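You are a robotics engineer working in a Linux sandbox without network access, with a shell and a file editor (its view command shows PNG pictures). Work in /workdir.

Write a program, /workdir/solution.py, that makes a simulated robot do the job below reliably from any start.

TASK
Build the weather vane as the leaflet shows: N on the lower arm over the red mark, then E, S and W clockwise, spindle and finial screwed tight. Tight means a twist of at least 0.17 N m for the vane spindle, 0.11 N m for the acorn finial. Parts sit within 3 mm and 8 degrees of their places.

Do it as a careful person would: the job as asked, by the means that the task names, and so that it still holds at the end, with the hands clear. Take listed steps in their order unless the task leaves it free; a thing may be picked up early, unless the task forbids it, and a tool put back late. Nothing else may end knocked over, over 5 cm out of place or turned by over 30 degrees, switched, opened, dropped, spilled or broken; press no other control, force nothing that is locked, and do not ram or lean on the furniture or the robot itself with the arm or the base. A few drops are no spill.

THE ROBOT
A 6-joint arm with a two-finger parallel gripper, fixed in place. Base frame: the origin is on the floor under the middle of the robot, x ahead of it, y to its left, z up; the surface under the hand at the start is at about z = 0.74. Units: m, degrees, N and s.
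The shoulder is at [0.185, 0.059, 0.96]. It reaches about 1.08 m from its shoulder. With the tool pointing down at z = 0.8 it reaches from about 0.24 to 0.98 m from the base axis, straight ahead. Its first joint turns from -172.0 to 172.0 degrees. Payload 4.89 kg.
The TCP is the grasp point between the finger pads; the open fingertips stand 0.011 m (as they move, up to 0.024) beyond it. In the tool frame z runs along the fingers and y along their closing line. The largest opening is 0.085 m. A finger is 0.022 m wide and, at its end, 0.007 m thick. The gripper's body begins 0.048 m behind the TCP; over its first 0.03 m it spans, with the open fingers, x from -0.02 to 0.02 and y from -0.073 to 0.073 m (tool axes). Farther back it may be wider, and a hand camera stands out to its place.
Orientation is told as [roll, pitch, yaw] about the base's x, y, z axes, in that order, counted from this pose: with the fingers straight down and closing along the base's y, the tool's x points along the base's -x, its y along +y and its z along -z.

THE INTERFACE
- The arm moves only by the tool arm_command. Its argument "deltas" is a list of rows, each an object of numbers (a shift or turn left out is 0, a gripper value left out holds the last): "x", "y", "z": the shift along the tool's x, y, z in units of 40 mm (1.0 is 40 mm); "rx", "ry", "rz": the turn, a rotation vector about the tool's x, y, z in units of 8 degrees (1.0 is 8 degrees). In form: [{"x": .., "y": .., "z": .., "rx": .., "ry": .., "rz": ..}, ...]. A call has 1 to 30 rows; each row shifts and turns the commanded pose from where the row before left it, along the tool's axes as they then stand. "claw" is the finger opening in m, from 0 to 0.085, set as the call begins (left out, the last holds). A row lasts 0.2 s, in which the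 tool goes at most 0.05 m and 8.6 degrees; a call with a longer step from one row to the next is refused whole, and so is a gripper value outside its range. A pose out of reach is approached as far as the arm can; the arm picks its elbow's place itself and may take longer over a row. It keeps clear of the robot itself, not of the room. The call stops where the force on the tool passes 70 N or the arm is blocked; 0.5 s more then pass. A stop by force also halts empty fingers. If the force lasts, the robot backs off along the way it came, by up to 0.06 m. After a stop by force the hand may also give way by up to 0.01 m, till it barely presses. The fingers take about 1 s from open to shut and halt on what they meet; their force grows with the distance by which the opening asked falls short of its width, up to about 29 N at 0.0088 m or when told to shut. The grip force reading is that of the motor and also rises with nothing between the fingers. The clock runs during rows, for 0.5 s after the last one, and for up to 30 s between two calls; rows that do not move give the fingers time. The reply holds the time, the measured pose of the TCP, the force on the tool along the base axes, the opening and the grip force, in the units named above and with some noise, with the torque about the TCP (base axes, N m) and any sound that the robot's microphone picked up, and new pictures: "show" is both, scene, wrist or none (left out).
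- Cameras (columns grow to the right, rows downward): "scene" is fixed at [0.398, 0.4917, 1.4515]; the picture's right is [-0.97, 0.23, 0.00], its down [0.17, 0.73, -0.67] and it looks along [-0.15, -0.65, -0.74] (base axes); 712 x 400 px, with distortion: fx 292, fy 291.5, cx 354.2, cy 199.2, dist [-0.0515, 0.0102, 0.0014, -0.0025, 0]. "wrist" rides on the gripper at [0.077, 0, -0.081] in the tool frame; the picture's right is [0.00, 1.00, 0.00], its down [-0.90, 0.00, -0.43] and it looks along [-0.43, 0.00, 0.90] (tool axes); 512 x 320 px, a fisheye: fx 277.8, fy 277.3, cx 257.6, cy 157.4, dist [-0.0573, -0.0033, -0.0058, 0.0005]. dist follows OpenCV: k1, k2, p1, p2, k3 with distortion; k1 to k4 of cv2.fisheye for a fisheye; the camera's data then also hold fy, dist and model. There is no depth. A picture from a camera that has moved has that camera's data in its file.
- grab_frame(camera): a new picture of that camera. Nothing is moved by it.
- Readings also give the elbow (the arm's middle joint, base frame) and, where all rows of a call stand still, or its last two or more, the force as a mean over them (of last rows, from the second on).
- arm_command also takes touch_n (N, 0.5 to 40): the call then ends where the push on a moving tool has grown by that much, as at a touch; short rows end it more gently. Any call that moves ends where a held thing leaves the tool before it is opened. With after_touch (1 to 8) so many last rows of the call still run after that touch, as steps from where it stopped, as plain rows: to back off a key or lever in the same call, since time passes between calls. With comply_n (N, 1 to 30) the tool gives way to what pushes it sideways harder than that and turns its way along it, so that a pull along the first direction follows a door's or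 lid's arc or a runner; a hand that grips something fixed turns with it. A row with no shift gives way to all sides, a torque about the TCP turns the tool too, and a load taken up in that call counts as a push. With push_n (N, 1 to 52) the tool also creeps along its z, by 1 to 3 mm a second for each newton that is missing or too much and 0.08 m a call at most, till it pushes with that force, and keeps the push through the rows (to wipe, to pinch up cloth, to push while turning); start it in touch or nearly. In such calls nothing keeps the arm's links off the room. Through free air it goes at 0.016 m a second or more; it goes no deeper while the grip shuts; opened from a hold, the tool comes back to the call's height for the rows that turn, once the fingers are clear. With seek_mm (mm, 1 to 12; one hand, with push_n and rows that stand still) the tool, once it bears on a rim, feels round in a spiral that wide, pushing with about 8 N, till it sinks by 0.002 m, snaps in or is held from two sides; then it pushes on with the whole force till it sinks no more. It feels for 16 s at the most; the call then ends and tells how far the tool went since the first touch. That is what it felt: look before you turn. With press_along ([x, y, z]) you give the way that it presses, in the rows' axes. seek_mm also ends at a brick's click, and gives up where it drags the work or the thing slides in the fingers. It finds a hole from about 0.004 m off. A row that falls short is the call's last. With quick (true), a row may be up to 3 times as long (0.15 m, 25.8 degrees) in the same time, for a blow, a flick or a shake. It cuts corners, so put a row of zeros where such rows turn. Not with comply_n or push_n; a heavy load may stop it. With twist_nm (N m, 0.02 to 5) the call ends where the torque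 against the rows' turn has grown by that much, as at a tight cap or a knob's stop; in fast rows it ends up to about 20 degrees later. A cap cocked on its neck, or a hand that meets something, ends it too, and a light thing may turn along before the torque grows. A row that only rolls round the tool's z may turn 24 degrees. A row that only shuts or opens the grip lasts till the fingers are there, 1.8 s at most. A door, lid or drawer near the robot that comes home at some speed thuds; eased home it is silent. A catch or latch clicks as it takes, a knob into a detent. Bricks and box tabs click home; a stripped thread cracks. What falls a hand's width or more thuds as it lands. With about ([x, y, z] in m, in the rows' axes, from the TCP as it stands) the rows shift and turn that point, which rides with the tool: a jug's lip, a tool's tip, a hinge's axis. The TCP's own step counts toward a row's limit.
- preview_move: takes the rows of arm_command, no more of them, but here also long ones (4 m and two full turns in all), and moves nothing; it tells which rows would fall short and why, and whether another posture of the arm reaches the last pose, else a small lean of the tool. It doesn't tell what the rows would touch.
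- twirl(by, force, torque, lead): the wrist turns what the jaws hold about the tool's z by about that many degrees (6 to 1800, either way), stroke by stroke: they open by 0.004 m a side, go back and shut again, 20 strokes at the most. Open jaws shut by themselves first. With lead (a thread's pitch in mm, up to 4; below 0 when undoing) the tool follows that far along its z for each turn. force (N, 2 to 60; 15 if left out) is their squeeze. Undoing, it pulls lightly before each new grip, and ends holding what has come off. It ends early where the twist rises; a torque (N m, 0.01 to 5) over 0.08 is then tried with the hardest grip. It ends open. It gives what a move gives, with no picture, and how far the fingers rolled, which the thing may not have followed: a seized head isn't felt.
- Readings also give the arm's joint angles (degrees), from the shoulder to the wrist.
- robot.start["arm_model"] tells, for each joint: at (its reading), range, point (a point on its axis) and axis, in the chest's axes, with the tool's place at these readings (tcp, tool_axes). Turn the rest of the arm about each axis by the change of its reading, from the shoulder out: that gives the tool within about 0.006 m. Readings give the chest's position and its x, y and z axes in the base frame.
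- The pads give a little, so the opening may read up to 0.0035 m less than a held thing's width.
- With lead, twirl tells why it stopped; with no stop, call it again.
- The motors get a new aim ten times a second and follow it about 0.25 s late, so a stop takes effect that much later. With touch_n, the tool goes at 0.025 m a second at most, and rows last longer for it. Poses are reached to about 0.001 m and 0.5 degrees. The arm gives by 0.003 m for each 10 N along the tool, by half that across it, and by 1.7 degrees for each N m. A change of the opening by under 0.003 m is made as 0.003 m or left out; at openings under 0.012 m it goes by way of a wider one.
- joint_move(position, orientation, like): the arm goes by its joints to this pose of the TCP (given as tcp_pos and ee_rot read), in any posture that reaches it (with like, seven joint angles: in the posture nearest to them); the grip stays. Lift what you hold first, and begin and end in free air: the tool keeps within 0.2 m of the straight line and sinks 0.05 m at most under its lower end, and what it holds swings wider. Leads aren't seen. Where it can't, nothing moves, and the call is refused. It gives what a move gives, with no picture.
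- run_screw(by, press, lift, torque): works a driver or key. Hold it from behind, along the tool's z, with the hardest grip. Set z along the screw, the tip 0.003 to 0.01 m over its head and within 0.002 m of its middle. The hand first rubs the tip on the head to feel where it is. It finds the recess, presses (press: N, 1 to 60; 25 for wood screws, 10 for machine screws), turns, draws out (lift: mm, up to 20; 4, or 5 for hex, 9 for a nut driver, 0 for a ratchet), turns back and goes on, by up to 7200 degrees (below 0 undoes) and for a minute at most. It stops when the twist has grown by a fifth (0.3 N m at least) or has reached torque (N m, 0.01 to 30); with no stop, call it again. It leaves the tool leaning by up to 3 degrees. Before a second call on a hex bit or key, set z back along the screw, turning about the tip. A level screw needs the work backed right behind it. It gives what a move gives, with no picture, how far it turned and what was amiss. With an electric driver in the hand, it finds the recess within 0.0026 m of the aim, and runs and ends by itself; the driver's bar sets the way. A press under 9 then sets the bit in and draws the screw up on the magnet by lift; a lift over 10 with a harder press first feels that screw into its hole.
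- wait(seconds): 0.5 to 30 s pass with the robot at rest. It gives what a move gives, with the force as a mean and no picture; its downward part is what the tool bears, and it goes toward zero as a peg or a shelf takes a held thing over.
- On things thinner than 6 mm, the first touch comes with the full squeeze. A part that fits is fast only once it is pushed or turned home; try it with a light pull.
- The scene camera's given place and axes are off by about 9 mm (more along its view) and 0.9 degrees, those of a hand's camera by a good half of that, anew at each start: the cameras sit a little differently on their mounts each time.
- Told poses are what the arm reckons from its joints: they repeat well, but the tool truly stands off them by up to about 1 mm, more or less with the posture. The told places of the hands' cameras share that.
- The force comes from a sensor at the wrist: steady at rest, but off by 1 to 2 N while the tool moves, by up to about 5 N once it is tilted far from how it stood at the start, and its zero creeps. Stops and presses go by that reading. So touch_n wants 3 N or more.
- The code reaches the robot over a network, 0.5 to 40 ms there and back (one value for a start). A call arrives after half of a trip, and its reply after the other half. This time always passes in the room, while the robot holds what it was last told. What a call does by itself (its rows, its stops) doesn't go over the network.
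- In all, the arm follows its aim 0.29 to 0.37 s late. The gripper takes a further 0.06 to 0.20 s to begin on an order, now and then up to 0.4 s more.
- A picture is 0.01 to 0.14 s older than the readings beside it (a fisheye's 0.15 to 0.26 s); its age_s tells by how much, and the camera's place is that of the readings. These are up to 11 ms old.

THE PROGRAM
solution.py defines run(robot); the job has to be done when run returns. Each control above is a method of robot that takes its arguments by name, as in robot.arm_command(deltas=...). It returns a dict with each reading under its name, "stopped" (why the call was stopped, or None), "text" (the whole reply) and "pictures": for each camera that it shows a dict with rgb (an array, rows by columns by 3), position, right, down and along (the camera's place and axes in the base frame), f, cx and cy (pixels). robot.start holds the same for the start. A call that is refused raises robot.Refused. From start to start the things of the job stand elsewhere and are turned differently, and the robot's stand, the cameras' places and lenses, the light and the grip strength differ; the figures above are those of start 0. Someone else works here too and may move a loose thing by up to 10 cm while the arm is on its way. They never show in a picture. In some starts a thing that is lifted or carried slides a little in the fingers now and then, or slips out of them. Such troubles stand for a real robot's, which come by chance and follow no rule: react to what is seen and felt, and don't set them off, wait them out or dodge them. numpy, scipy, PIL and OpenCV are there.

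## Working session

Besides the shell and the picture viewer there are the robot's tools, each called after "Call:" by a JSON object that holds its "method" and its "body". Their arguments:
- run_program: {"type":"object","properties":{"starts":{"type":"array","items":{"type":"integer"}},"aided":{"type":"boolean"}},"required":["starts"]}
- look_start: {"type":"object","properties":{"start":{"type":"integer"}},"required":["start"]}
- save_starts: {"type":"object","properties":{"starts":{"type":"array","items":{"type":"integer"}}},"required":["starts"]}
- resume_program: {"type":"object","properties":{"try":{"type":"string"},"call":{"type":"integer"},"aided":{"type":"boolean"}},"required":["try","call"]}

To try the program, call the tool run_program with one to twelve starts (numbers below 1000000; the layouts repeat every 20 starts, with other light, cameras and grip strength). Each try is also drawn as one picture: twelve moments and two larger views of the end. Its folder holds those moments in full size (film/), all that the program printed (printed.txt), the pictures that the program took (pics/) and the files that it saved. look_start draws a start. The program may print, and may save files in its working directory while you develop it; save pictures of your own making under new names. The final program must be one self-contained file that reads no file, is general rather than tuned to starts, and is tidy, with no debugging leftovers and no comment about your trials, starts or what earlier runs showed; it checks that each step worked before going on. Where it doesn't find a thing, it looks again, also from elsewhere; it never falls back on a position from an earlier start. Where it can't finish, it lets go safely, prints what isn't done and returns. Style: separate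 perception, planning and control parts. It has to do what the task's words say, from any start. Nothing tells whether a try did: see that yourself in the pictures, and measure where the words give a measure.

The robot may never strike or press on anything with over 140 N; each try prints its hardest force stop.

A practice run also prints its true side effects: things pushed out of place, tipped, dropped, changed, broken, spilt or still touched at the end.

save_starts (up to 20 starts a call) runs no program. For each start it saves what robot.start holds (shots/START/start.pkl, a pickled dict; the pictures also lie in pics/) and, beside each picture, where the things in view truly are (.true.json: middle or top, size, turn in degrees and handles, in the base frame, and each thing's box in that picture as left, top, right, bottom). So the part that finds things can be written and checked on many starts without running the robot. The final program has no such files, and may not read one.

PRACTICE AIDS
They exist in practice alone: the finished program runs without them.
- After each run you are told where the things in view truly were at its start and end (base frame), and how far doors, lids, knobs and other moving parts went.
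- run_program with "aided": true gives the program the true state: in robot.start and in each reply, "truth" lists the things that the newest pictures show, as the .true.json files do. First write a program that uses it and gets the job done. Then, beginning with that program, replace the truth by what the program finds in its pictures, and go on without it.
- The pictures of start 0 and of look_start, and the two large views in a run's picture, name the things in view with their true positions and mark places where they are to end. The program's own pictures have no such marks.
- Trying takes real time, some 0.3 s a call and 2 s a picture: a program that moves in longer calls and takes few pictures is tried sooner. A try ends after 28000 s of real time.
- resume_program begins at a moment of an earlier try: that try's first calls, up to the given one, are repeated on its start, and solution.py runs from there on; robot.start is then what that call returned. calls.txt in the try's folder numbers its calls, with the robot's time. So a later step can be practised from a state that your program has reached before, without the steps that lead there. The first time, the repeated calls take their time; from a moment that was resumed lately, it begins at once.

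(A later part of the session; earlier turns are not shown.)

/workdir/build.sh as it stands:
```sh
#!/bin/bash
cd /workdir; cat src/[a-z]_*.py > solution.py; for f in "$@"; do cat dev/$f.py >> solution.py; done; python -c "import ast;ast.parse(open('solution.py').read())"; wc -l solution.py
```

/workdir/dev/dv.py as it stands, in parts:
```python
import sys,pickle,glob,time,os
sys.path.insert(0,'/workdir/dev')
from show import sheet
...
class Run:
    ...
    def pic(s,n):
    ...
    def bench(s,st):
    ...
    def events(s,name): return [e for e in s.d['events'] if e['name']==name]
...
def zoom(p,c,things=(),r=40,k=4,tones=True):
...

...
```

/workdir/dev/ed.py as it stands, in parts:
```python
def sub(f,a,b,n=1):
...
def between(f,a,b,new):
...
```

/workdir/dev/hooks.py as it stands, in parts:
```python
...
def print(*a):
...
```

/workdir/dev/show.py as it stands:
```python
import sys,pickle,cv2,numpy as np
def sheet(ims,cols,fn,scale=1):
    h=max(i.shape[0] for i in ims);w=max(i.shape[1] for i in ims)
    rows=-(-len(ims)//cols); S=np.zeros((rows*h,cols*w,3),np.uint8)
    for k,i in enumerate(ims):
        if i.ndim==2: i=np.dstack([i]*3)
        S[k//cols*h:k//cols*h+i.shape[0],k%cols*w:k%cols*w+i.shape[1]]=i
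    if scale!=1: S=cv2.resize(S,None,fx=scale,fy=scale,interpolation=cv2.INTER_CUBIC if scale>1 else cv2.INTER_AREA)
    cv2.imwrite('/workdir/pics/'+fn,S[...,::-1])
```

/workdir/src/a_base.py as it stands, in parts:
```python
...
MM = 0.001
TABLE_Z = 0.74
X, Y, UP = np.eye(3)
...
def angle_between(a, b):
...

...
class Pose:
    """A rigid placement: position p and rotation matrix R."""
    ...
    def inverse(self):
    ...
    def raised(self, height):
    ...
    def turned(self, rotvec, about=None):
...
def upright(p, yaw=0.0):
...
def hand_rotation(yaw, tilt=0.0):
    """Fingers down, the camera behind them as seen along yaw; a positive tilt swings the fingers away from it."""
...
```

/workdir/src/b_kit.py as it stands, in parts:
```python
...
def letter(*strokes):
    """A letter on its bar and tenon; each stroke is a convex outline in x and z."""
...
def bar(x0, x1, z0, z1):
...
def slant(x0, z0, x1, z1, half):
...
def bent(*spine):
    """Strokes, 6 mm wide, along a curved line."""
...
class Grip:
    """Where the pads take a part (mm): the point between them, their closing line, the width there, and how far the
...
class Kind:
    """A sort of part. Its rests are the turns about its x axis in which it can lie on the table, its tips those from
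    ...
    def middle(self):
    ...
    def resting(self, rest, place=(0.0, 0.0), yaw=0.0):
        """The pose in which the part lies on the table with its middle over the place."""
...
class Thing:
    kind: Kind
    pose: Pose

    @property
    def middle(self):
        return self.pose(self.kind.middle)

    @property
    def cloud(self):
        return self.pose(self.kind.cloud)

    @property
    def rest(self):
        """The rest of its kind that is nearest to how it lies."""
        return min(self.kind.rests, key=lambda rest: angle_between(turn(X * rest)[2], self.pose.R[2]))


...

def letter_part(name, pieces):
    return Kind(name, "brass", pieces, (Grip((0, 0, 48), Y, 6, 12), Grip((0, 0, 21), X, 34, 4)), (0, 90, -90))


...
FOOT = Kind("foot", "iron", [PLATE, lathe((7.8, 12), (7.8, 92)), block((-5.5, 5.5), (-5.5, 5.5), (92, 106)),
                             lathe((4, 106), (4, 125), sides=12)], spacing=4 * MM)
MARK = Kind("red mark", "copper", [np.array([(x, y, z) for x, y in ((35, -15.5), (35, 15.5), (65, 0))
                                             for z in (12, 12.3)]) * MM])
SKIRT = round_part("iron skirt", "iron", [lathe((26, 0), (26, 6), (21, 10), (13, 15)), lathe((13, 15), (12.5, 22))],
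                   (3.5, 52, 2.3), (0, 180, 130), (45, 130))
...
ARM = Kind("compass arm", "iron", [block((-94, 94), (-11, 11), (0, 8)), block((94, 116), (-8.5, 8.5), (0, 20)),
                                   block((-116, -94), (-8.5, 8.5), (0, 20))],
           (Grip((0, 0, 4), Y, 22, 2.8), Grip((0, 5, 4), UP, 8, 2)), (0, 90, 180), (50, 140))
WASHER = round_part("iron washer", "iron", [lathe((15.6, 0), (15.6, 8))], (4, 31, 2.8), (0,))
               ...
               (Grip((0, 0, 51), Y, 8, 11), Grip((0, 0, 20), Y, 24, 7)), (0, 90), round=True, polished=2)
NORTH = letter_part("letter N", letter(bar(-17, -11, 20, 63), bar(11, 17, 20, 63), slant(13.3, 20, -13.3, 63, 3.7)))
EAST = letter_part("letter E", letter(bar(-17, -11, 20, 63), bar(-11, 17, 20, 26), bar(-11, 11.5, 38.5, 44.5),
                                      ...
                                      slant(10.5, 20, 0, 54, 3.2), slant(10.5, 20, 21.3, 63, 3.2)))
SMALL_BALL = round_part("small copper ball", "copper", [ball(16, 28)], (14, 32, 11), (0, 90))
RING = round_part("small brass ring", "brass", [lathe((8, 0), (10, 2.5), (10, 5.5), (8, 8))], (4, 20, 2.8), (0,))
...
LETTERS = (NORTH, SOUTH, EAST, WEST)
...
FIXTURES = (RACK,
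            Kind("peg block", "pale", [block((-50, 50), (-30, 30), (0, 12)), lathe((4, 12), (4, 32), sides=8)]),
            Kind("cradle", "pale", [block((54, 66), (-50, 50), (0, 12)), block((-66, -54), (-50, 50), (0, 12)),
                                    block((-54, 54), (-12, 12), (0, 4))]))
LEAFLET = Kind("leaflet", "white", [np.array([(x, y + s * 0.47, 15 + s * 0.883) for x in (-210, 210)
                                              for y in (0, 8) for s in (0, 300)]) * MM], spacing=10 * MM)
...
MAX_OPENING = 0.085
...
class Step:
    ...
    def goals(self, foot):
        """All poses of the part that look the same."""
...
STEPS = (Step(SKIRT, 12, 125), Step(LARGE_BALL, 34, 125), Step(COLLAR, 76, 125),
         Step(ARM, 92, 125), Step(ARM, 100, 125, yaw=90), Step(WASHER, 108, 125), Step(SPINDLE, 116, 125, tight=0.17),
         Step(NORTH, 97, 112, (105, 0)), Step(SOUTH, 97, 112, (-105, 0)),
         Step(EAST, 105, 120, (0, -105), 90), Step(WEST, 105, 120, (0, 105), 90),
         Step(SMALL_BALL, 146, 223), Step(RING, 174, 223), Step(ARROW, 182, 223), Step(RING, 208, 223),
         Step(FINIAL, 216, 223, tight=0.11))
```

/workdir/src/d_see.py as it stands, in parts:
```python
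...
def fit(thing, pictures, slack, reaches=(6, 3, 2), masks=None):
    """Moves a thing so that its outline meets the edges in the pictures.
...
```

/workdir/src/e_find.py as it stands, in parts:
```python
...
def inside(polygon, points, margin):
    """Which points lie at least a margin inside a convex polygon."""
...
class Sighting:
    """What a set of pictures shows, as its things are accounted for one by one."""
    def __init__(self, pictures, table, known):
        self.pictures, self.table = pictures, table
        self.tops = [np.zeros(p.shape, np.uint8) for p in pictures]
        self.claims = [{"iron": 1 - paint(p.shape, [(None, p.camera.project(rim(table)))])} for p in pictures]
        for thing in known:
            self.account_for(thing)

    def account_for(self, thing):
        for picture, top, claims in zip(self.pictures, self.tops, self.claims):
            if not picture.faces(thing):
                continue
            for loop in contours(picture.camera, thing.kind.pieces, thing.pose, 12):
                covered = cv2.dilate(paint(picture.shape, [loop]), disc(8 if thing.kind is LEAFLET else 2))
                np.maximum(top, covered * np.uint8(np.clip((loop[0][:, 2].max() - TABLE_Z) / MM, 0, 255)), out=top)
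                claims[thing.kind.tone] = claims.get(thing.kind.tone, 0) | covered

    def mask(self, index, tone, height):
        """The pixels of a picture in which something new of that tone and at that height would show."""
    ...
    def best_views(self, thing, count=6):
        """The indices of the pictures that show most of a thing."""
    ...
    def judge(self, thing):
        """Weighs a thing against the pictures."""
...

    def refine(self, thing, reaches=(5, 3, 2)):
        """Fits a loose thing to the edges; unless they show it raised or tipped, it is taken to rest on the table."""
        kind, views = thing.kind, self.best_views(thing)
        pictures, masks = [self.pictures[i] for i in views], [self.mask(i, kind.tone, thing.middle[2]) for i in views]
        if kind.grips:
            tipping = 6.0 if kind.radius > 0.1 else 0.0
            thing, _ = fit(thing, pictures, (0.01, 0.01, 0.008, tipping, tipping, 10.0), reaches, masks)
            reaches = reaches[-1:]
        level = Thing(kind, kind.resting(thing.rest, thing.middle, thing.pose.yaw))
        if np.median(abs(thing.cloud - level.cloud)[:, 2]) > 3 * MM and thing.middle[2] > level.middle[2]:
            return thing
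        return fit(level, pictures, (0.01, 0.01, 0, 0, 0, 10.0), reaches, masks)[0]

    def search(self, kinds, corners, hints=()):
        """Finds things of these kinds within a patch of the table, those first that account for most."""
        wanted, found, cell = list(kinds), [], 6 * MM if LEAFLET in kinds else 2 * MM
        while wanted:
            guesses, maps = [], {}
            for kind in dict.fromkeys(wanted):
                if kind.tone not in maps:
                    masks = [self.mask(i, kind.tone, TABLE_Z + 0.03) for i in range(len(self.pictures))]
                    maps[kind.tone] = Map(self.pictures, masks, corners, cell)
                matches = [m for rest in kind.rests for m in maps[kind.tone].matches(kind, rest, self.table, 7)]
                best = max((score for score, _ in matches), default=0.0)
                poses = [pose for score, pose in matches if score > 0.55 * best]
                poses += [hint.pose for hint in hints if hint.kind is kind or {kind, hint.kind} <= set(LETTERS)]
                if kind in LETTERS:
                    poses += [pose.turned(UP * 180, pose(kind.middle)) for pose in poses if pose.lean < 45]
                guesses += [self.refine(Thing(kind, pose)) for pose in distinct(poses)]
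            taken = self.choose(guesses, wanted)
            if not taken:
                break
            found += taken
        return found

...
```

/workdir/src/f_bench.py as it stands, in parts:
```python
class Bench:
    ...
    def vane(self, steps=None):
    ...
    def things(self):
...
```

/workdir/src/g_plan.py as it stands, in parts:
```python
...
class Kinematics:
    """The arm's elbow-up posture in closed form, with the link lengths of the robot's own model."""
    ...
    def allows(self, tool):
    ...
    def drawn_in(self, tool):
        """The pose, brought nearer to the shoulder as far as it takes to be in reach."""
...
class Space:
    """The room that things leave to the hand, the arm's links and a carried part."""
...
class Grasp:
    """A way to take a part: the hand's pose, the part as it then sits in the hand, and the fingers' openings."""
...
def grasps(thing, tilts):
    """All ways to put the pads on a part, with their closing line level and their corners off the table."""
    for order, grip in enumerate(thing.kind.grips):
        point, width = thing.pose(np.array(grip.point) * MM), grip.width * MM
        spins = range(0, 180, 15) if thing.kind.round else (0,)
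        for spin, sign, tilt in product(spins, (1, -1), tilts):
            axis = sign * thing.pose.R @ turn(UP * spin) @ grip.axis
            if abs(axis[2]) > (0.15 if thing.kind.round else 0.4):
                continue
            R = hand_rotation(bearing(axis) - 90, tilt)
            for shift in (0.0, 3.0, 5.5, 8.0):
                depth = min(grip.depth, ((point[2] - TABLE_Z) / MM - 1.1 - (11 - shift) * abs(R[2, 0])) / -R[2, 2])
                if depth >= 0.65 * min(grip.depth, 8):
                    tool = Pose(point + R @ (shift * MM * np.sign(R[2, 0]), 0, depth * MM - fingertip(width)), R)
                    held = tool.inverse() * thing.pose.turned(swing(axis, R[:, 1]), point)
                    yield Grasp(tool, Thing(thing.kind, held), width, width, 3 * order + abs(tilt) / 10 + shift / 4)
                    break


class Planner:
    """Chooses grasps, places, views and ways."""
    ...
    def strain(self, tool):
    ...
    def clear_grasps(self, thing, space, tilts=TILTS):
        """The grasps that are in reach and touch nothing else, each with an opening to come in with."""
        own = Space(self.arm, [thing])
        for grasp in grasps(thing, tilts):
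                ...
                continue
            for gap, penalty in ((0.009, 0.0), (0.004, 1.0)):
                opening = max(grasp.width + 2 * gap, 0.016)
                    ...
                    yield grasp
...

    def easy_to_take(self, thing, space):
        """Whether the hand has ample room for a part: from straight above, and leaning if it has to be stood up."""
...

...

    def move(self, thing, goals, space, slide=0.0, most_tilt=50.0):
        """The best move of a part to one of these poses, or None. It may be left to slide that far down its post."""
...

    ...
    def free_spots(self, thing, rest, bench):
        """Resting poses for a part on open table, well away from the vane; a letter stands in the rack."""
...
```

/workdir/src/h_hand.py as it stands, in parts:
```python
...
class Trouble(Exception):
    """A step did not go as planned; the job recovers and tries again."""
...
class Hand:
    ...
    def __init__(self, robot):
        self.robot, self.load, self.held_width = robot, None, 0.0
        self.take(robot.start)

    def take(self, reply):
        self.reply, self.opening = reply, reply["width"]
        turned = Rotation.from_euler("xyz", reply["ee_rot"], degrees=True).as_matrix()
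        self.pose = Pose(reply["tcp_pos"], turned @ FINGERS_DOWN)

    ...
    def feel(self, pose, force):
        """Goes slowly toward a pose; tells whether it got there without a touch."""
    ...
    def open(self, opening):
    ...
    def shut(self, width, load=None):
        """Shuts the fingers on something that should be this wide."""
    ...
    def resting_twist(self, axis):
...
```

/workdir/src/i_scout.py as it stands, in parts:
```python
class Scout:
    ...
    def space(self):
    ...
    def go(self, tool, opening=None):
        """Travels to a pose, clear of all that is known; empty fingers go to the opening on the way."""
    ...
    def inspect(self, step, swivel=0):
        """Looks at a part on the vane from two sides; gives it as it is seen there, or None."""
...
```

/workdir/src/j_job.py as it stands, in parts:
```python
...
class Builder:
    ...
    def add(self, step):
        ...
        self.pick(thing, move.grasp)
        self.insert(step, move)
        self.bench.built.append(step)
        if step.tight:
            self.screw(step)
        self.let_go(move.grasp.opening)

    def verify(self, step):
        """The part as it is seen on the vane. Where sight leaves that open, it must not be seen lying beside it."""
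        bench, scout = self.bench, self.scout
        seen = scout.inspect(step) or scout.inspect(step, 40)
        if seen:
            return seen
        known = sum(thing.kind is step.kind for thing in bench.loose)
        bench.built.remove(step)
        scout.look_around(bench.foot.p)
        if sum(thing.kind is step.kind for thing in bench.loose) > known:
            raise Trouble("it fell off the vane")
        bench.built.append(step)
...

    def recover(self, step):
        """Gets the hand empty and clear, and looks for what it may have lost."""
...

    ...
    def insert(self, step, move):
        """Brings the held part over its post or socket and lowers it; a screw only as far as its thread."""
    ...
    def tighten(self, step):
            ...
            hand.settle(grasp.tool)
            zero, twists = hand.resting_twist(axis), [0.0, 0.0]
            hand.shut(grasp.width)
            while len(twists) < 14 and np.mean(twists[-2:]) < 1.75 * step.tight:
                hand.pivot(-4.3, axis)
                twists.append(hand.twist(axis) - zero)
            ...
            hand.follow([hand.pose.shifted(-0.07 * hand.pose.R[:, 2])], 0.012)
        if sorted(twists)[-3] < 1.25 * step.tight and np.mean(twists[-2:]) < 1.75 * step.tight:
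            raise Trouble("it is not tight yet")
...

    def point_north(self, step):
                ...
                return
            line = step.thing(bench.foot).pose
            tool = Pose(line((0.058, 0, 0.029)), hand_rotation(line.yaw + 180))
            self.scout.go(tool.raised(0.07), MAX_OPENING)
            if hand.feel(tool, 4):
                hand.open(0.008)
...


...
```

```bash
cd /workdir; export OMP_NUM_THREADS=1; cat > /tmp/e1.py <<'E'
import sys; sys.path.insert(0,'/workdir/dev')
from ed import *
# letters
sub('b_kit.py','''def letter_part(name, pieces):
    return Kind(name, "brass", pieces, (Grip((0, 0, 48), Y, 6, 12), Grip((0, 0, 21), X, 34, 4)), (0, 90, -90))
''','''def letter_part(name, pieces, aside, *edge_grips):
    """A letter is taken by its faces, off-centre if a pad could wedge between its strokes; lying flat, by its edges."""
    grips = Grip((aside, 0, 48), Y, 6, 12), Grip((0, 0, 18), X, 34, 1.8), *edge_grips
    return Kind(name, "brass", pieces, grips, (0, 90, -90))
''')
between('b_kit.py','NORTH = letter_part','SMALL_BALL =','''NORTH = letter_part("letter N", letter(bar(-17, -11, 20, 63), bar(11, 17, 20, 63), slant(13.3, 20, -13.3, 63, 3.7)),
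                    4, Grip((0, 0, 40), X, 34, 1.8))
EAST = letter_part("letter E", letter(bar(-17, -11, 20, 63), bar(-11, 17, 20, 26), bar(-11, 11.5, 38.5, 44.5),
                                      bar(-11, 17, 57, 63)), 0, Grip((-2.75, 0, 41.5), X, 28.5, 1.8))
SOUTH = letter_part("letter S", letter(*bent((12, 55), (7, 59), (0, 60), (-7, 59), (-12, 55.5), (-13, 50), (-10, 45),
                                             (10, 38), (13, 33), (12, 27), (7, 23.5), (0, 23), (-7, 24), (-12, 28))),
                    0, Grip((-0.5, 0, 54.5), X, 30, 1.8))
WEST = letter_part("letter W", letter(slant(-10.5, 20, -21.3, 63, 3.2), slant(-10.5, 20, 0, 54, 3.2),
                                      slant(10.5, 20, 0, 54, 3.2), slant(10.5, 20, 21.3, 63, 3.2)),
                   0, Grip((0, 0, 45), X, 42, 1.8))
''')
sub('b_kit.py','''    @property
    def rest(self):''','''    @property
    def bottom(self):
        return float(self.pose(self.kind.corners)[:, 2].min())

    @property
    def rest(self):''')
sub('g_plan.py','''    """All ways to put the pads on a part, with their closing line level and their corners off the table."""
    for order, grip in enumerate(thing.kind.grips):
        point, width = thing.pose(np.array(grip.point) * MM), grip.width * MM
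''','''    """All ways to put the pads on a part, with their closing line level and their corners off what it rests on."""
    for order, grip in enumerate(thing.kind.grips):
        point, width = thing.pose(np.array(grip.point) * MM), grip.width * MM
        height = (point[2] - max(thing.bottom, TABLE_Z)) / MM
''')
sub('g_plan.py','''            for shift in (0.0, 3.0, 5.5, 8.0):
                depth = min(grip.depth, ((point[2] - TABLE_Z) / MM - 1.1 - (11 - shift) * abs(R[2, 0])) / -R[2, 2])''',
'''            for shift in (0.0, 3.0, 5.5, 8.0, 9.6):
                depth = min(grip.depth, (height - 1.1 - (11 - shift) * abs(R[2, 0])) / -R[2, 2])''')
sub('g_plan.py','''    @property
    def hover(self):''','''    def varied(self, gap, lift, penalty):
        """The same grasp with a gap beside each pad on the way in, and the hand a little higher on the part."""
        tool = self.tool.raised(lift)
        load = Thing(self.load.kind, tool.inverse() * self.tool * self.load.pose)
        return Grasp(tool, load, self.width, max(self.width + 2 * gap, 0.016), self.cost + penalty)

    @property
    def hover(self):''')
between('g_plan.py','''            for gap, penalty in ((0.009, 0.0), (0.004, 1.0)):''','''    def easy_to_take''','''            for variant in ((9 * MM, 0, 0), (4 * MM, 0, 1), (9 * MM, 2 * MM, 3), (4 * MM, 2 * MM, 4)):
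                varied = grasp.varied(*variant)
                room = space.room(varied.tool, varied.opening, varied.width)
                if room > 0.8 * MM and own.room(varied.tool, varied.opening) > 1 * MM \\
                        and space.room(self.arm.drawn_in(varied.hover), varied.opening) > 4 * MM:
                    varied.cost += max(0.0, 2.0 - room / 0.005) + self.strain(varied.tool)
                    yield varied
                    break

''')
# refine with floors
sub('e_find.py','''        self.pictures, self.table = pictures, table
        self.tops''','''        self.pictures, self.table, self.known = pictures, table, []
        self.tops''')
sub('e_find.py','''    def account_for(self, thing):
''','''    def account_for(self, thing):
        self.known.append(thing)
''')
between('e_find.py','    def refine(self','    def search(self','''    def settled(self, thing):
        """The thing in its nearest rest: on the table, or if it is small, on the plate or fixture under its middle."""
        kind, floor = thing.kind, TABLE_Z
        if kind.radius < 0.06 and not (kind in LETTERS and thing.rest == 0):
            bases = [base.pose(base.kind.pieces[0]) for base in self.known if base.kind in (FOOT, *FIXTURES)]
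            floor = max((base[:, 2].max() for base in bases if inside(base[:, :2], thing.middle, 0.0)), default=floor)
        return Thing(kind, kind.resting(thing.rest, thing.middle, thing.pose.yaw).raised(floor - TABLE_Z))

    def refine(self, thing, reaches=(5, 3, 2)):
        """Fits a loose thing to the edges. It is taken to be at rest, unless they show it propped up on something."""
        kind, views = thing.kind, self.best_views(thing)
        pictures, masks = [self.pictures[i] for i in views], [self.mask(i, kind.tone, thing.middle[2]) for i in views]
        if kind.grips:
            tipping = 6.0 if kind.radius > 0.1 else 0.0
            thing, _ = fit(thing, pictures, (0.01, 0.01, 0.008, tipping, tipping, 10.0), reaches, masks)
            reaches = reaches[-1:]
        level = self.settled(thing)
        if np.median(abs(thing.cloud - level.cloud)[:, 2]) > 3 * MM and thing.middle[2] > level.middle[2]:
            props = [other.cloud for other in self.known if other.kind is not LEAFLET]
            if kind.radius > 0.1 or any(np.linalg.norm(p - thing.middle, axis=1).min() < kind.radius for p in props):
                return thing
        return fit(level, pictures, (0.01, 0.01, 0, 0, 0, 10.0), reaches, masks)[0]

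''')
sub('e_find.py','''                poses = [pose for score, pose in matches if score > 0.55 * best]
''','''                poses = [self.settled(Thing(kind, pose)).pose for score, pose in matches if score > 0.55 * best]
''')
# thuds, verify
sub('h_hand.py','''        self.robot, self.load, self.held_width = robot, None, 0.0''','''        self.robot, self.load, self.held_width, self.heard_fall = robot, None, 0.0, False''')
sub('h_hand.py','''        self.reply, self.opening = reply, reply["width"]
''','''        self.reply, self.opening = reply, reply["width"]
        self.heard_fall |= "thud" in reply.get("text", "")
''')
sub('j_job.py','''        self.insert(step, move)
        self.bench.built.append(step)
''','''        self.insert(step, move)
        self.bench.built.append(step)
        self.hand.heard_fall = False
''')
between('j_job.py','    def verify(self','    def recover(self','''    def verify(self, step):
        """The part as it is seen on the vane. Dark on dark, it may also have been felt home and not heard to fall."""
        seen = self.scout.inspect(step) or self.scout.inspect(step, 40)
        if seen:
            return seen
        if step.kind in (SKIRT, WASHER) and not self.hand.heard_fall:
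            return step.thing(self.bench.foot)
        self.bench.built.remove(step)
        raise Trouble("it is not on the vane")

''')
# tighten
sub('j_job.py','''            zero, twists = hand.resting_twist(axis), [0.0, 0.0]
            hand.shut(grasp.width)
            while len(twists) < 14 and np.mean(twists[-2:]) < 1.75 * step.tight:
''','''            zero, twists = hand.resting_twist(axis), []
            hand.shut(grasp.width)
            while len(twists) < 6 or (len(twists) < 12 and np.mean(twists[-3:]) < 1.7 * step.tight):
''')
sub('j_job.py','''        if sorted(twists)[-3] < 1.25 * step.tight and np.mean(twists[-2:]) < 1.75 * step.tight:''','''        if np.mean(sorted(twists)[-2:]) < 1.3 * step.tight:''')
# point north
between('j_job.py','''            line = step.thing(bench.foot).pose''','''            if hand.feel(tool, 4):''','''            tool = self.planner.aligner(step.thing(bench.foot).pose, self.scout.space())
            if not tool:
                raise Trouble("there is no room to turn it")
            self.scout.go(tool.raised(0.05), MAX_OPENING)
''')
sub('g_plan.py','''    def move(self, thing, goals''','''    def aligner(self, line, space):
        """A pose with the open fingers on both sides of where the arrow's shaft should lie."""
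        tools = [Pose(line((x, 0, 0.029)), hand_rotation(line.yaw + flip, tilt))
                 for x, flip, tilt in product((0.058, 0.08), (0, 180), (0, 15, -15))]
        tools = [tool for tool in tools if all(self.arm.allows(tool.raised(h)) and space.room(tool.raised(h), MAX_OPENING)
                                               > 4 * MM for h in (0.0, 0.025, 0.05))]
        return min(tools, key=lambda tool: self.strain(tool) + angle_between(tool.R[:, 2], -UP) / 10, default=None)

    def move(self, thing, goals''')
E
python /tmp/e1.py; cat > /tmp/l3.py <<'E'
exec(open('/workdir/dev/dv.py').read())
r=Run('020_start1'); e=[e for e in r.events('set_aside') if e['n']==171][0]
b=r.bench(e['state']); pl=Planner(Kinematics(r.d['start'])); sp=Space(pl.arm,b.things())
t=[t for t in b.loose if t.kind is ARM][0]
m=pl.move(t,STEPS[4].goals(b.foot),sp,0.005,35); print('arm',m and m.grasp.cost)
r=Run('020_start3'); b=r.bench(r.d['end']); pl=Planner(Kinematics(r.d['start'])); sp=Space(pl.arm,b.things())
for yaw in range(0,360,30):
    b.foot=upright(b.foot.p,yaw); t=pl.aligner(STEPS[13].thing(b.foot).pose,Space(pl.arm,b.things())); print(yaw,t and (round(t.yaw),round(t.lean)),end='; ')
print()
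r=Run('020_start7'); b=r.bench(r.d['end']); pl=Planner(Kinematics(r.d['start']))
N=[t for t in b.loose if t.kind is NORTH][0]; b.loose.remove(N)
for step in STEPS[7:11]:
  out=[]
  for rest in (90,-90):
    for yaw in range(0,360,60):
        t=Thing(step.kind,step.kind.resting(rest,N.middle,yaw)); b.loose.append(t); sp=Space(pl.arm,b.things())
        t0=time.time(); m=pl.move(t,step.goals(b.foot),sp,0.0,50); m2=pl.move(t,pl.free_spots(t,0,b),sp,0.0); m3=pl.move(t,pl.free_spots(t,rest,b),sp,0.0)
        out.append('/'.join('-' if x is None else f'{x.grasp.cost:.0f}' for x in (m,m2,m3))); b.loose.remove(t)
  print(step.kind.name,' '.join(out),round(time.time()-t0,1))
E
python /tmp/l3.py
```

```text
arm 4.905297548107649
0 (180, 180); 30 (-150, 180); 60 (60, 180); 90 (90, 180); 120 (120, 180); 150 (150, 180); 180 (180, 180); 210 (-150, 180); 240 (60, 180); 270 (90, 180); 300 (120, 180); 330 (150, 180); 
letter N 10/13/3 10/13/3 10/13/3 10/13/3 10/-/3 10/13/3 10/13/3 10/-/3 10/13/3 10/13/3 10/13/3 10/13/3 1.0
letter S 10/13/3 10/13/3 10/13/3 10/13/3 10/-/3 10/13/3 10/13/3 10/-/3 10/13/3 10/13/3 10/13/3 10/13/3 1.1
letter E -/13/3 -/13/3 -/13/3 -/13/3 -/-/3 -/13/3 10/13/3 10/-/3 10/13/3 10/13/3 10/13/3 10/13/3 1.0
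letter W -/13/3 -/13/3 -/13/3 -/13/3 -/-/3 -/13/3 10/13/3 10/-/3 10/13/3 10/13/3 10/13/3 10/13/3 1.1
```

```bash
cd /workdir; ./build.sh hooks
```

```text
2022 solution.py
```

Call:
{"method": "run_program", "body": {"starts": [12,13,14,15,16,17,18,19], "aided": true}}

```text
start 12: the program ran to its end; ended at 1731 s after 576 calls; force stops 0; side effects: none; picture: runs/021_start12/film.png
truly, at the start (base frame, m): vane foot middle [0.677, -0.457, 0.803], turned 45.0 degrees; iron skirt middle [0.449, -0.427, 0.751], turned 57.0 degrees; large copper ball middle [0.339, -0.8, 0.761], turned 144.0 degrees; wide brass collar middle [0.414, -0.59, 0.748], turned -62.0 degrees; compass arm middle [0.836, -0.322, 0.762], turned -142.0 degrees; compass arm middle [0.782, -0.243, 0.75], turned 50.0 degrees; iron washer middle [0.601, -0.282, 0.744], turned -164.0 degrees; small copper ball middle [0.492, -0.542, 0.754], turned 62.0 degrees; small brass ring middle [0.199, -0.61, 0.744], turned 98.0 degrees; vane arrow middle [0.577, -0.785, 0.768], turned -1.0 degrees; small brass ring middle [0.333, -0.504, 0.744], turned -124.0 degrees; east letter middle [0.825, -0.085, 0.78], turned -146.0 degrees; north letter middle [0.768, -0.124, 0.78], turned -146.0 degrees; west letter middle [0.71, -0.164, 0.78], turned -146.0 degrees; south letter middle [0.652, -0.203, 0.78], turned -146.0 degrees; vane spindle middle [0.393, -0.747, 0.794], turned -132.0 degrees
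truly, at the end (base frame, m): vane foot middle [0.677, -0.457, 0.803], turned 45.0 degrees; iron skirt middle [0.677, -0.457, 0.763], turned 76.0 degrees; large copper ball middle [0.678, -0.458, 0.795], turned 172.0 degrees; compass arm middle [0.677, -0.457, 0.842], turned 44.0 degrees; compass arm middle [0.677, -0.457, 0.85], turned -47.0 degrees; iron washer middle [0.677, -0.458, 0.852], turned -169.0 degrees; small copper ball middle [0.678, -0.457, 0.9], turned 78.0 degrees; small brass ring middle [0.678, -0.457, 0.95], turned 81.0 degrees; vane arrow middle [0.693, -0.442, 0.95], turned 44.0 degrees; small brass ring middle [0.677, -0.457, 0.918], turned -97.0 degrees; east letter middle [0.75, -0.534, 0.876], turned 135.0 degrees; north letter middle [0.752, -0.384, 0.868], turned 45.0 degrees; west letter middle [0.606, -0.38, 0.876], turned 135.0 degrees; south letter middle [0.602, -0.53, 0.868], turned 45.0 degrees; vane spindle middle [0.677, -0.457, 0.909], turned -115.0 degrees; acorn finial middle [0.677, -0.457, 0.975], turned -7.0 degrees
built 16 calls 576 pics 162 2279s; [275] The spindle: its thread did not take. / [309] The spindle: it is not tight yet. / [575] The weather vane is built.

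start 13: the program ran to its end; ended at 542 s after 258 calls; force stops 0; side effects: none; picture: runs/021_start13/film.png
truly, at the start (base frame, m): vane foot middle [0.521, -0.355, 0.803], turned -25.0 degrees; iron skirt middle [0.474, -0.164, 0.751], turned 72.0 degrees; large copper ball middle [0.394, -0.288, 0.761], turned -29.0 degrees; wide brass collar middle [0.313, -0.444, 0.748], turned -12.0 degrees; compass arm middle [0.967, -0.108, 0.757], turned -151.0 degrees; compass arm middle [0.877, -0.232, 0.762], turned -150.0 degrees; iron washer middle [0.634, -0.46, 0.744], turned 94.0 degrees; small copper ball middle [0.419, -0.484, 0.754], turned -132.0 degrees; small brass ring middle [0.627, -0.536, 0.744], turned 56.0 degrees; vane arrow middle [0.429, -0.738, 0.769], turned -73.0 degrees; small brass ring middle [0.305, -0.373, 0.744], turned 37.0 degrees; east letter middle [0.805, -0.086, 0.78], turned -145.0 degrees; north letter middle [0.748, -0.126, 0.78], turned -145.0 degrees; west letter middle [0.691, -0.167, 0.78], turned -145.0 degrees; south letter middle [0.634, -0.207, 0.78], turned -145.0 degrees; vane spindle middle [0.24, -0.663, 0.794], turned -98.0 degrees
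truly, at the end (base frame, m): vane foot middle [0.52, -0.352, 0.803], turned -24.0 degrees; iron skirt middle [0.52, -0.351, 0.763], turned 59.0 degrees; compass arm middle [1.018, -0.172, 0.757], turned -143.0 degrees; iron washer middle [0.634, -0.46, 0.744], turned 94.0 degrees; east letter middle [0.805, -0.086, 0.78], turned -145.0 degrees; north letter middle [0.748, -0.126, 0.78], turned -145.0 degrees; west letter middle [0.691, -0.167, 0.78], turned -145.0 degrees; south letter middle [0.634, -0.207, 0.78], turned -145.0 degrees; vane spindle middle [0.24, -0.663, 0.794], turned -98.0 degrees; arm rest middle [0.863, -0.208, 0.746], turned -151.0 degrees; letter block middle [0.72, -0.147, 0.752], turned -145.0 degrees; vane leaflet middle [0.819, -0.562, 0.873], turned -135.0 degrees
cap
built 4 calls 258 pics 96 684s; [174] The compass arm: the fingers shut to 0 mm, not to 22 mm. / [186] The compass arm: the compass arm cannot be reached. / [198] The compass arm: the compass arm cannot be reached. / [210] The compass arm: the compass arm cannot be reached. / [222] The compass arm: the compass arm cannot be reached. / [234] The compass arm: the compass arm cannot be reached. / [246] The compass arm: the compass

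start 14: the program ran to its end; ended at 648 s after 287 calls; force stops 0; side effects: none; picture: runs/021_start14/film.png
truly, at the start (base frame, m): vane foot middle [0.459, -0.366, 0.803], turned 50.0 degrees; iron skirt middle [0.236, -0.586, 0.751], turned -126.0 degrees; large copper ball middle [0.289, -0.695, 0.761], turned -69.0 degrees; wide brass collar middle [0.585, -0.576, 0.748], turned -37.0 degrees; compass arm middle [0.756, -0.201, 0.75], turned 41.0 degrees; compass arm middle [0.8, -0.334, 0.762], turned -113.0 degrees; iron washer middle [0.453, -0.568, 0.744], turned 98.0 degrees; small copper ball middle [0.392, -0.516, 0.754], turned 69.0 degrees; small brass ring middle [0.324, -0.593, 0.744], turned -111.0 degrees; vane arrow middle [0.512, -0.582, 0.768], turned 44.0 degrees; small brass ring middle [0.512, -0.829, 0.744], turned 84.0 degrees; east letter middle [0.706, -0.133, 0.78], turned -133.0 degrees; north letter middle [0.658, -0.184, 0.78], turned -133.0 degrees; west letter middle [0.61, -0.235, 0.78], turned -133.0 degrees; south letter middle [0.563, -0.287, 0.78], turned -133.0 degrees; vane spindle middle [0.166, -0.61, 0.794], turned -144.0 degrees
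truly, at the end (base frame, m): vane foot middle [0.454, -0.364, 0.803], turned 50.0 degrees; iron skirt middle [0.454, -0.363, 0.763], turned -72.0 degrees; large copper ball middle [0.454, -0.363, 0.795], turned -44.0 degrees; wide brass collar middle [0.454, -0.363, 0.824], turned -32.0 degrees; compass arm middle [0.756, -0.201, 0.75], turned 41.0 degrees; compass arm middle [0.8, -0.334, 0.762], turned -113.0 degrees; iron washer middle [0.453, -0.568, 0.744], turned 98.0 degrees; small copper ball middle [0.392, -0.516, 0.754], turned 69.0 degrees; small brass ring middle [0.324, -0.593, 0.744], turned -111.0 degrees; vane arrow middle [0.512, -0.582, 0.768], turned 44.0 degrees; small brass ring middle [0.512, -0.829, 0.744], turned 84.0 degrees; east letter middle [0.706, -0.133, 0.78], turned -133.0 degrees; north letter middle [0.658, -0.184, 0.78], turned -133.0 degrees; west letter middle [0.61, -0.235, 0.78], turned -133.0 degrees; south letter middle [0.563, -0.287, 0.78], turned -133.0 degrees; vane spindle middle [0.166, -0.61, 0.794], turned -144.0 degrees
cap
built 3 calls 287 pics 118 781s; [147] The compass arm: the letter S cannot be reached. / [167] The compass arm: the letter S cannot be reached. / [187] The compass arm: the letter S cannot be reached. / [207] The compass arm: the letter S cannot be reached. / [227] The compass arm: the letter S cannot be reached. / [247] The compass arm: the letter S cannot be reached. / [267] The compass arm: the letter S cannot be reached. / [

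start 15: the program ran to its end; ended at 677 s after 304 calls; force stops 0; side effects: none; picture: runs/021_start15/film.png
truly, at the start (base frame, m): vane foot middle [0.552, -0.276, 0.803], turned 90.0 degrees; iron skirt middle [0.322, -0.321, 0.751], turned -16.0 degrees; large copper ball middle [0.45, -0.088, 0.761], turned -164.0 degrees; wide brass collar middle [0.192, -0.37, 0.748], turned 77.0 degrees; compass arm middle [0.79, -0.116, 0.762], turned -152.0 degrees; compass arm middle [0.858, -0.147, 0.762], turned -136.0 degrees; iron washer middle [0.34, -0.223, 0.744], turned 110.0 degrees; small copper ball middle [0.31, -0.596, 0.754], turned 6.0 degrees; small brass ring middle [0.243, -0.388, 0.744], turned 146.0 degrees; vane arrow middle [0.437, -0.513, 0.78], turned 145.0 degrees; small brass ring middle [0.258, -0.473, 0.744], turned 74.0 degrees; east letter middle [0.732, 0.054, 0.78], turned -141.0 degrees; north letter middle [0.677, 0.01, 0.78], turned -141.0 degrees; west letter middle [0.623, -0.033, 0.78], turned -141.0 degrees; south letter middle [0.568, -0.077, 0.78], turned -141.0 degrees; vane spindle middle [0.21, -0.444, 0.794], turned -144.0 degrees
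truly, at the end (base frame, m): vane foot middle [0.518, -0.205, 0.803], turned 91.0 degrees; iron skirt middle [0.518, -0.206, 0.763], turned 11.0 degrees; large copper ball middle [0.518, -0.205, 0.795], turned 179.0 degrees; wide brass collar middle [0.518, -0.205, 0.824], turned 121.0 degrees; compass arm middle [0.79, -0.116, 0.762], turned -152.0 degrees; compass arm middle [0.858, -0.147, 0.762], turned -136.0 degrees; iron washer middle [0.34, -0.223, 0.744], turned 110.0 degrees; small copper ball middle [0.31, -0.596, 0.754], turned 6.0 degrees; small brass ring middle [0.243, -0.388, 0.744], turned 146.0 degrees; vane arrow middle [0.437, -0.513, 0.78], turned 145.0 degrees; small brass ring middle [0.258, -0.473, 0.744], turned 74.0 degrees; east letter middle [0.732, 0.054, 0.78], turned -141.0 degrees; north letter middle [0.677, 0.01, 0.78], turned -141.0 degrees; west letter middle [0.623, -0.033, 0.78], turned -141.0 degrees; south letter middle [0.568, -0.077, 0.78], turned -141.0 degrees; vane spindle middle [0.21, -0.444, 0.794], turned -144.0 degrees
cap
built 3 calls 304 pics 129 836s; [164] The compass arm: the letter S cannot be reached. / [184] The compass arm: the letter S cannot be reached. / [204] The compass arm: the letter S cannot be reached. / [224] The compass arm: the letter S cannot be reached. / [244] The compass arm: the letter S cannot be reached. / [264] The compass arm: the letter S cannot be reached. / [284] The compass arm: the letter S cannot be reached. / [

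start 16: the program ran to its end; ended at 1756 s after 665 calls; force stops 0; side effects: none; picture: runs/021_start16/film.png
truly, at the start (base frame, m): vane foot middle [0.412, -0.352, 0.803], turned -134.0 degrees; iron skirt middle [0.625, -0.379, 0.751], turned -19.0 degrees; large copper ball middle [0.189, -0.445, 0.761], turned -109.0 degrees; wide brass collar middle [0.247, -0.382, 0.748], turned -147.0 degrees; compass arm middle [0.499, -0.237, 0.75], turned -47.0 degrees; compass arm middle [0.924, -0.133, 0.759], turned 42.0 degrees; iron washer middle [0.412, -0.187, 0.744], turned 119.0 degrees; small copper ball middle [0.337, -0.269, 0.754], turned -153.0 degrees; small brass ring middle [0.548, -0.469, 0.744], turned 132.0 degrees; vane arrow middle [0.461, -0.683, 0.768], turned -45.0 degrees; small brass ring middle [0.427, -0.532, 0.744], turned 132.0 degrees; east letter middle [0.667, -0.021, 0.78], turned -114.0 degrees; north letter middle [0.639, -0.086, 0.78], turned -114.0 degrees; west letter middle [0.611, -0.15, 0.78], turned -114.0 degrees; south letter middle [0.583, -0.214, 0.78], turned -114.0 degrees; vane spindle middle [0.348, -0.66, 0.794], turned -97.0 degrees
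truly, at the end (base frame, m): vane foot middle [0.412, -0.351, 0.803], turned -134.0 degrees; iron skirt middle [0.412, -0.35, 0.763], turned -35.0 degrees; large copper ball middle [0.412, -0.351, 0.795], turned -75.0 degrees; compass arm middle [0.412, -0.351, 0.842], turned -136.0 degrees; compass arm middle [0.412, -0.351, 0.85], turned -46.0 degrees; iron washer middle [0.413, -0.35, 0.852], turned 103.0 degrees; small copper ball middle [0.412, -0.35, 0.9], turned -169.0 degrees; small brass ring middle [0.413, -0.351, 0.918], turned 148.0 degrees; vane arrow middle [0.397, -0.366, 0.95], turned -135.0 degrees; small brass ring middle [0.412, -0.35, 0.95], turned 71.0 degrees; east letter middle [0.339, -0.275, 0.876], turned -44.0 degrees; north letter middle [0.338, -0.424, 0.868], turned -134.0 degrees; west letter middle [0.485, -0.426, 0.876], turned -45.0 degrees; south letter middle [0.487, -0.277, 0.868], turned -135.0 degrees; vane spindle middle [0.412, -0.351, 0.909], turned -104.0 degrees; acorn finial middle [0.412, -0.351, 0.975], turned -176.0 degrees
built 16 calls 665 pics 174 2285s; [81] The iron skirt: the fingers met something on their way down. / [323] The spindle: it is not tight yet. / [357] The spindle: it is not tight yet. / [518] The small brass ring: the fingers met something on their way down. / [534] The small brass ring: the fingers met something on their way down. / [664] The weather vane is built.

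start 17: the program ran to its end; ended at 1603 s after 561 calls; force stops 0; side effects: none; picture: runs/021_start17/film.png
truly, at the start (base frame, m): vane foot middle [0.411, -0.413, 0.803], turned -136.0 degrees; iron skirt middle [0.15, -0.659, 0.751], turned -46.0 degrees; large copper ball middle [0.259, -0.565, 0.761], turned -84.0 degrees; wide brass collar middle [0.336, -0.534, 0.748], turned -122.0 degrees; compass arm middle [0.64, -0.132, 0.75], turned -136.0 degrees; compass arm middle [0.801, -0.371, 0.762], turned -129.0 degrees; iron washer middle [0.51, -0.483, 0.744], turned 39.0 degrees; small copper ball middle [0.59, -0.521, 0.754], turned -10.0 degrees; small brass ring middle [0.294, -0.656, 0.744], turned 133.0 degrees; vane arrow middle [0.359, -0.728, 0.78], turned -150.0 degrees; small brass ring middle [0.461, -0.509, 0.744], turned 63.0 degrees; east letter middle [0.747, -0.173, 0.78], turned -134.0 degrees; north letter middle [0.698, -0.224, 0.78], turned -134.0 degrees; west letter middle [0.65, -0.274, 0.78], turned -134.0 degrees; south letter middle [0.602, -0.325, 0.78], turned -134.0 degrees; vane spindle middle [0.213, -0.71, 0.794], turned -168.0 degrees
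truly, at the end (base frame, m): vane foot middle [0.403, -0.414, 0.803], turned -136.0 degrees; iron skirt middle [0.402, -0.414, 0.763], turned -16.0 degrees; large copper ball middle [0.403, -0.415, 0.795], turned -73.0 degrees; compass arm middle [0.403, -0.414, 0.842], turned 44.0 degrees; compass arm middle [0.403, -0.414, 0.85], turned 133.0 degrees; iron washer middle [0.402, -0.414, 0.852], turned 21.0 degrees; small copper ball middle [0.403, -0.415, 0.9], turned -9.0 degrees; small brass ring middle [0.403, -0.414, 0.95], turned 101.0 degrees; vane arrow middle [0.387, -0.428, 0.95], turned -137.0 degrees; east letter middle [0.331, -0.338, 0.876], turned -46.0 degrees; north letter middle [0.327, -0.486, 0.868], turned -136.0 degrees; west letter middle [0.475, -0.49, 0.876], turned -46.0 degrees; south letter middle [0.479, -0.342, 0.868], turned -136.0 degrees; vane spindle middle [0.403, -0.414, 0.909], turned -153.0 degrees; acorn finial middle [0.403, -0.414, 0.975], turned -54.0 degrees
built 16 calls 561 pics 143 2080s; [560] The weather vane is built.

start 18: the program ran to its end; ended at 1104 s after 434 calls; force stops 0; side effects: none; picture: runs/021_start18/film.png
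truly, at the start (base frame, m): vane foot middle [0.439, -0.398, 0.803], turned -31.0 degrees; iron skirt middle [0.351, -0.296, 0.751], turned -163.0 degrees; large copper ball middle [0.236, -0.694, 0.761], turned 117.0 degrees; wide brass collar middle [0.171, -0.534, 0.748], turned 98.0 degrees; compass arm middle [0.67, -0.236, 0.75], turned -143.0 degrees; compass arm middle [0.681, -0.352, 0.76], turned 37.0 degrees; iron washer middle [0.513, -0.543, 0.744], turned -87.0 degrees; small copper ball middle [0.524, -0.706, 0.754], turned 81.0 degrees; small brass ring middle [0.289, -0.382, 0.744], turned 0.0 degrees; vane arrow middle [0.326, -0.534, 0.768], turned 132.0 degrees; small brass ring middle [0.116, -0.572, 0.744], turned 113.0 degrees; east letter middle [0.575, -0.062, 0.78], turned -135.0 degrees; north letter middle [0.525, -0.111, 0.78], turned -135.0 degrees; west letter middle [0.475, -0.161, 0.78], turned -135.0 degrees; south letter middle [0.425, -0.21, 0.78], turned -135.0 degrees; vane spindle middle [0.253, -0.622, 0.794], turned -124.0 degrees
truly, at the end (base frame, m): vane foot middle [0.438, -0.397, 0.803], turned -31.0 degrees; iron skirt middle [0.437, -0.397, 0.763], turned -160.0 degrees; large copper ball middle [0.438, -0.397, 0.795], turned 114.0 degrees; wide brass collar middle [0.437, -0.397, 0.823], turned 148.0 degrees; compass arm middle [0.437, -0.397, 0.85], turned 57.0 degrees; compass arm middle [0.438, -0.397, 0.842], turned -32.0 degrees; iron washer middle [0.438, -0.398, 0.852], turned -105.0 degrees; small copper ball middle [0.524, -0.706, 0.754], turned 81.0 degrees; small brass ring middle [0.289, -0.382, 0.744], turned 0.0 degrees; vane arrow middle [0.156, -0.769, 0.768], turned 87.0 degrees; small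 brass ring middle [0.116, -0.572, 0.744], turned 113.0 degrees; east letter middle [0.575, -0.062, 0.78], turned -135.0 degrees; north letter middle [0.525, -0.111, 0.78], turned -135.0 degrees; west letter middle [0.475, -0.161, 0.78], turned -135.0 degrees; south letter middle [0.425, -0.21, 0.78], turned -135.0 degrees; vane spindle middle [0.438, -0.397, 0.909], turned -128.0 degrees
built 7 calls 434 pics 157 1362s; [129] The wide brass collar: the fingers shut to 0 mm, not to 29 mm. / [433] Not finished: the letter N was not found. Still to fit: letter N, letter S, letter E, letter W, small copper ball, small brass ring, vane arrow, small brass ring, acorn finial.

start 19: the program ran to its end; ended at 1575 s after 534 calls; force stops 0; side effects: none; picture: runs/021_start19/film.png
truly, at the start (base frame, m): vane foot middle [0.349, -0.337, 0.803], turned 136.0 degrees; iron skirt middle [0.288, -0.468, 0.751], turned 48.0 degrees; large copper ball middle [0.506, -0.392, 0.761], turned -180.0 degrees; wide brass collar middle [0.42, -0.538, 0.748], turned -141.0 degrees; compass arm middle [0.491, -0.077, 0.75], turned 49.0 degrees; compass arm middle [0.839, -0.219, 0.75], turned -134.0 degrees; iron washer middle [0.191, -0.524, 0.744], turned 71.0 degrees; small copper ball middle [0.152, -0.456, 0.754], turned -38.0 degrees; small brass ring middle [0.374, -0.737, 0.744], turned 92.0 degrees; vane arrow middle [0.28, -0.713, 0.768], turned 137.0 degrees; small brass ring middle [0.221, -0.744, 0.744], turned -87.0 degrees; east letter middle [0.644, -0.038, 0.78], turned -115.0 degrees; north letter middle [0.614, -0.102, 0.78], turned -115.0 degrees; west letter middle [0.584, -0.165, 0.78], turned -115.0 degrees; south letter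 middle [0.555, -0.229, 0.78], turned -115.0 degrees; vane spindle middle [0.123, -0.53, 0.794], turned -122.0 degrees
truly, at the end (base frame, m): vane foot middle [0.349, -0.337, 0.803], turned 136.0 degrees; iron skirt middle [0.349, -0.336, 0.763], turned 49.0 degrees; large copper ball middle [0.349, -0.337, 0.795], turned 162.0 degrees; compass arm middle [0.349, -0.337, 0.842], turned -136.0 degrees; compass arm middle [0.349, -0.337, 0.85], turned 134.0 degrees; iron washer middle [0.349, -0.337, 0.852], turned 127.0 degrees; small copper ball middle [0.349, -0.337, 0.9], turned -27.0 degrees; small brass ring middle [0.349, -0.336, 0.918], turned 145.0 degrees; vane arrow middle [0.335, -0.352, 0.95], turned -134.0 degrees; small brass ring middle [0.349, -0.336, 0.95], turned -101.0 degrees; east letter middle [0.276, -0.261, 0.876], turned -46.0 degrees; north letter middle [0.274, -0.41, 0.868], turned -134.0 degrees; west letter middle [0.422, -0.412, 0.876], turned -45.0 degrees; south letter middle [0.424, -0.263, 0.868], turned -134.0 degrees; vane spindle middle [0.349, -0.337, 0.909], turned -122.0 degrees; acorn finial middle [0.349, -0.337, 0.975], turned 161.0 degrees
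built 16 calls 534 pics 150 2100s; [372] The small copper ball: the fingers shut to 0 mm, not to 32 mm. / [533] The weather vane is built.
```

```bash
cd /workdir; export OMP_NUM_THREADS=1; grep -E "find_foot|calibrate|relocate" runs/021_start19/log.txt | cut -c1-260; grep track_foot runs/021_start19/log.txt | sed -E 's/\[pic.*\] =>//; s/ +/ /g' | awk 'NR%6==1' | cut -c1-150; cat > /tmp/l6.py <<'E'
exec(open('/workdir/dev/dv.py').read())
r=Run('021_start19'); e=r.events('find_foot')[0]; P=[r.pic(n) for n in e['args'][0]]
b=r.bench(r.events('update')[0]['state'])
S=Sighting(P,b.table,[])
for q in (0,90,180,270): print(q,b.foot.yaw+q,S.judge(Thing(MARK,b.foot.turned(UP*q))))
ims=[]
for n in (3,5,7,13,15,17): 
    if n in r.d['pics']: ims+=zoom(r.pic(n),b.foot.p,[Thing(FOOT,b.foot),Thing(MARK,b.foot)],r=60,k=2)
sheet(ims,6,'m.png')
E
python /tmp/l6.py
```

```text
  11     19 find_foot [pic3 pic5 pic7 pic9 pic11] => True [foot@[346, -337, 63]y-136l0<err[-2.9, 0.1, -0.5] y136 l0>] (3.0s)
  26     58 calibrate [[0.002, -0.002, 0.008, -0.249, 0.168, -0.251] P[348.8, -336.4, 739.9]y-133.8l0 0.2266]
 72 134 track_foot True [foot@[347, -337, 62]y-134l0<err[-1.7, -0.4, -0.6] y136 l0>] (0.1s)
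 146 326 track_foot True [foot@[349, -336, 62]y-134l0<err[-0.4, 0.9, -0.6] y136 l0>] (0.0s)
 214 476 track_foot True [foot@[349, -336, 62]y-134l0<err[-0.4, 0.7, -0.6] y136 l0>] (0.0s)
 312 920 track_foot True [foot@[349, -337, 62]y-134l0<err[-0.2, -0.0, -0.6] y136 l0>] (0.0s)
 401 1117 track_foot True [foot@[349, -336, 62]y-134l0<err[-0.1, 0.7, -0.6] y136 l0>] (0.0s)
 466 1264 track_foot True [foot@[349, -337, 62]y-134l0<err[-0.3, 0.5, -0.6] y136 l0>] (0.0s)
0 -134.27214012195165 Verdict(in_view=np.float64(0.0), contrast=np.float64(0.0), support=np.float64(0.0), merit=np.float64(0.0))
90 -44.27214012195165 Verdict(in_view=np.float64(0.9969418960244648), contrast=np.float64(0.0), support=np.float64(0.0), merit=np.float64(-2.8724861759093255e-05))
180 45.72785987804835 Verdict(in_view=np.float64(0.0), contrast=np.float64(0.0), support=np.float64(0.0), merit=np.float64(0.0))
270 135.72785987804835 Verdict(in_view=np.float64(0.0), contrast=np.float64(0.0), support=np.float64(0.0), merit=np.float64(0.0))
```

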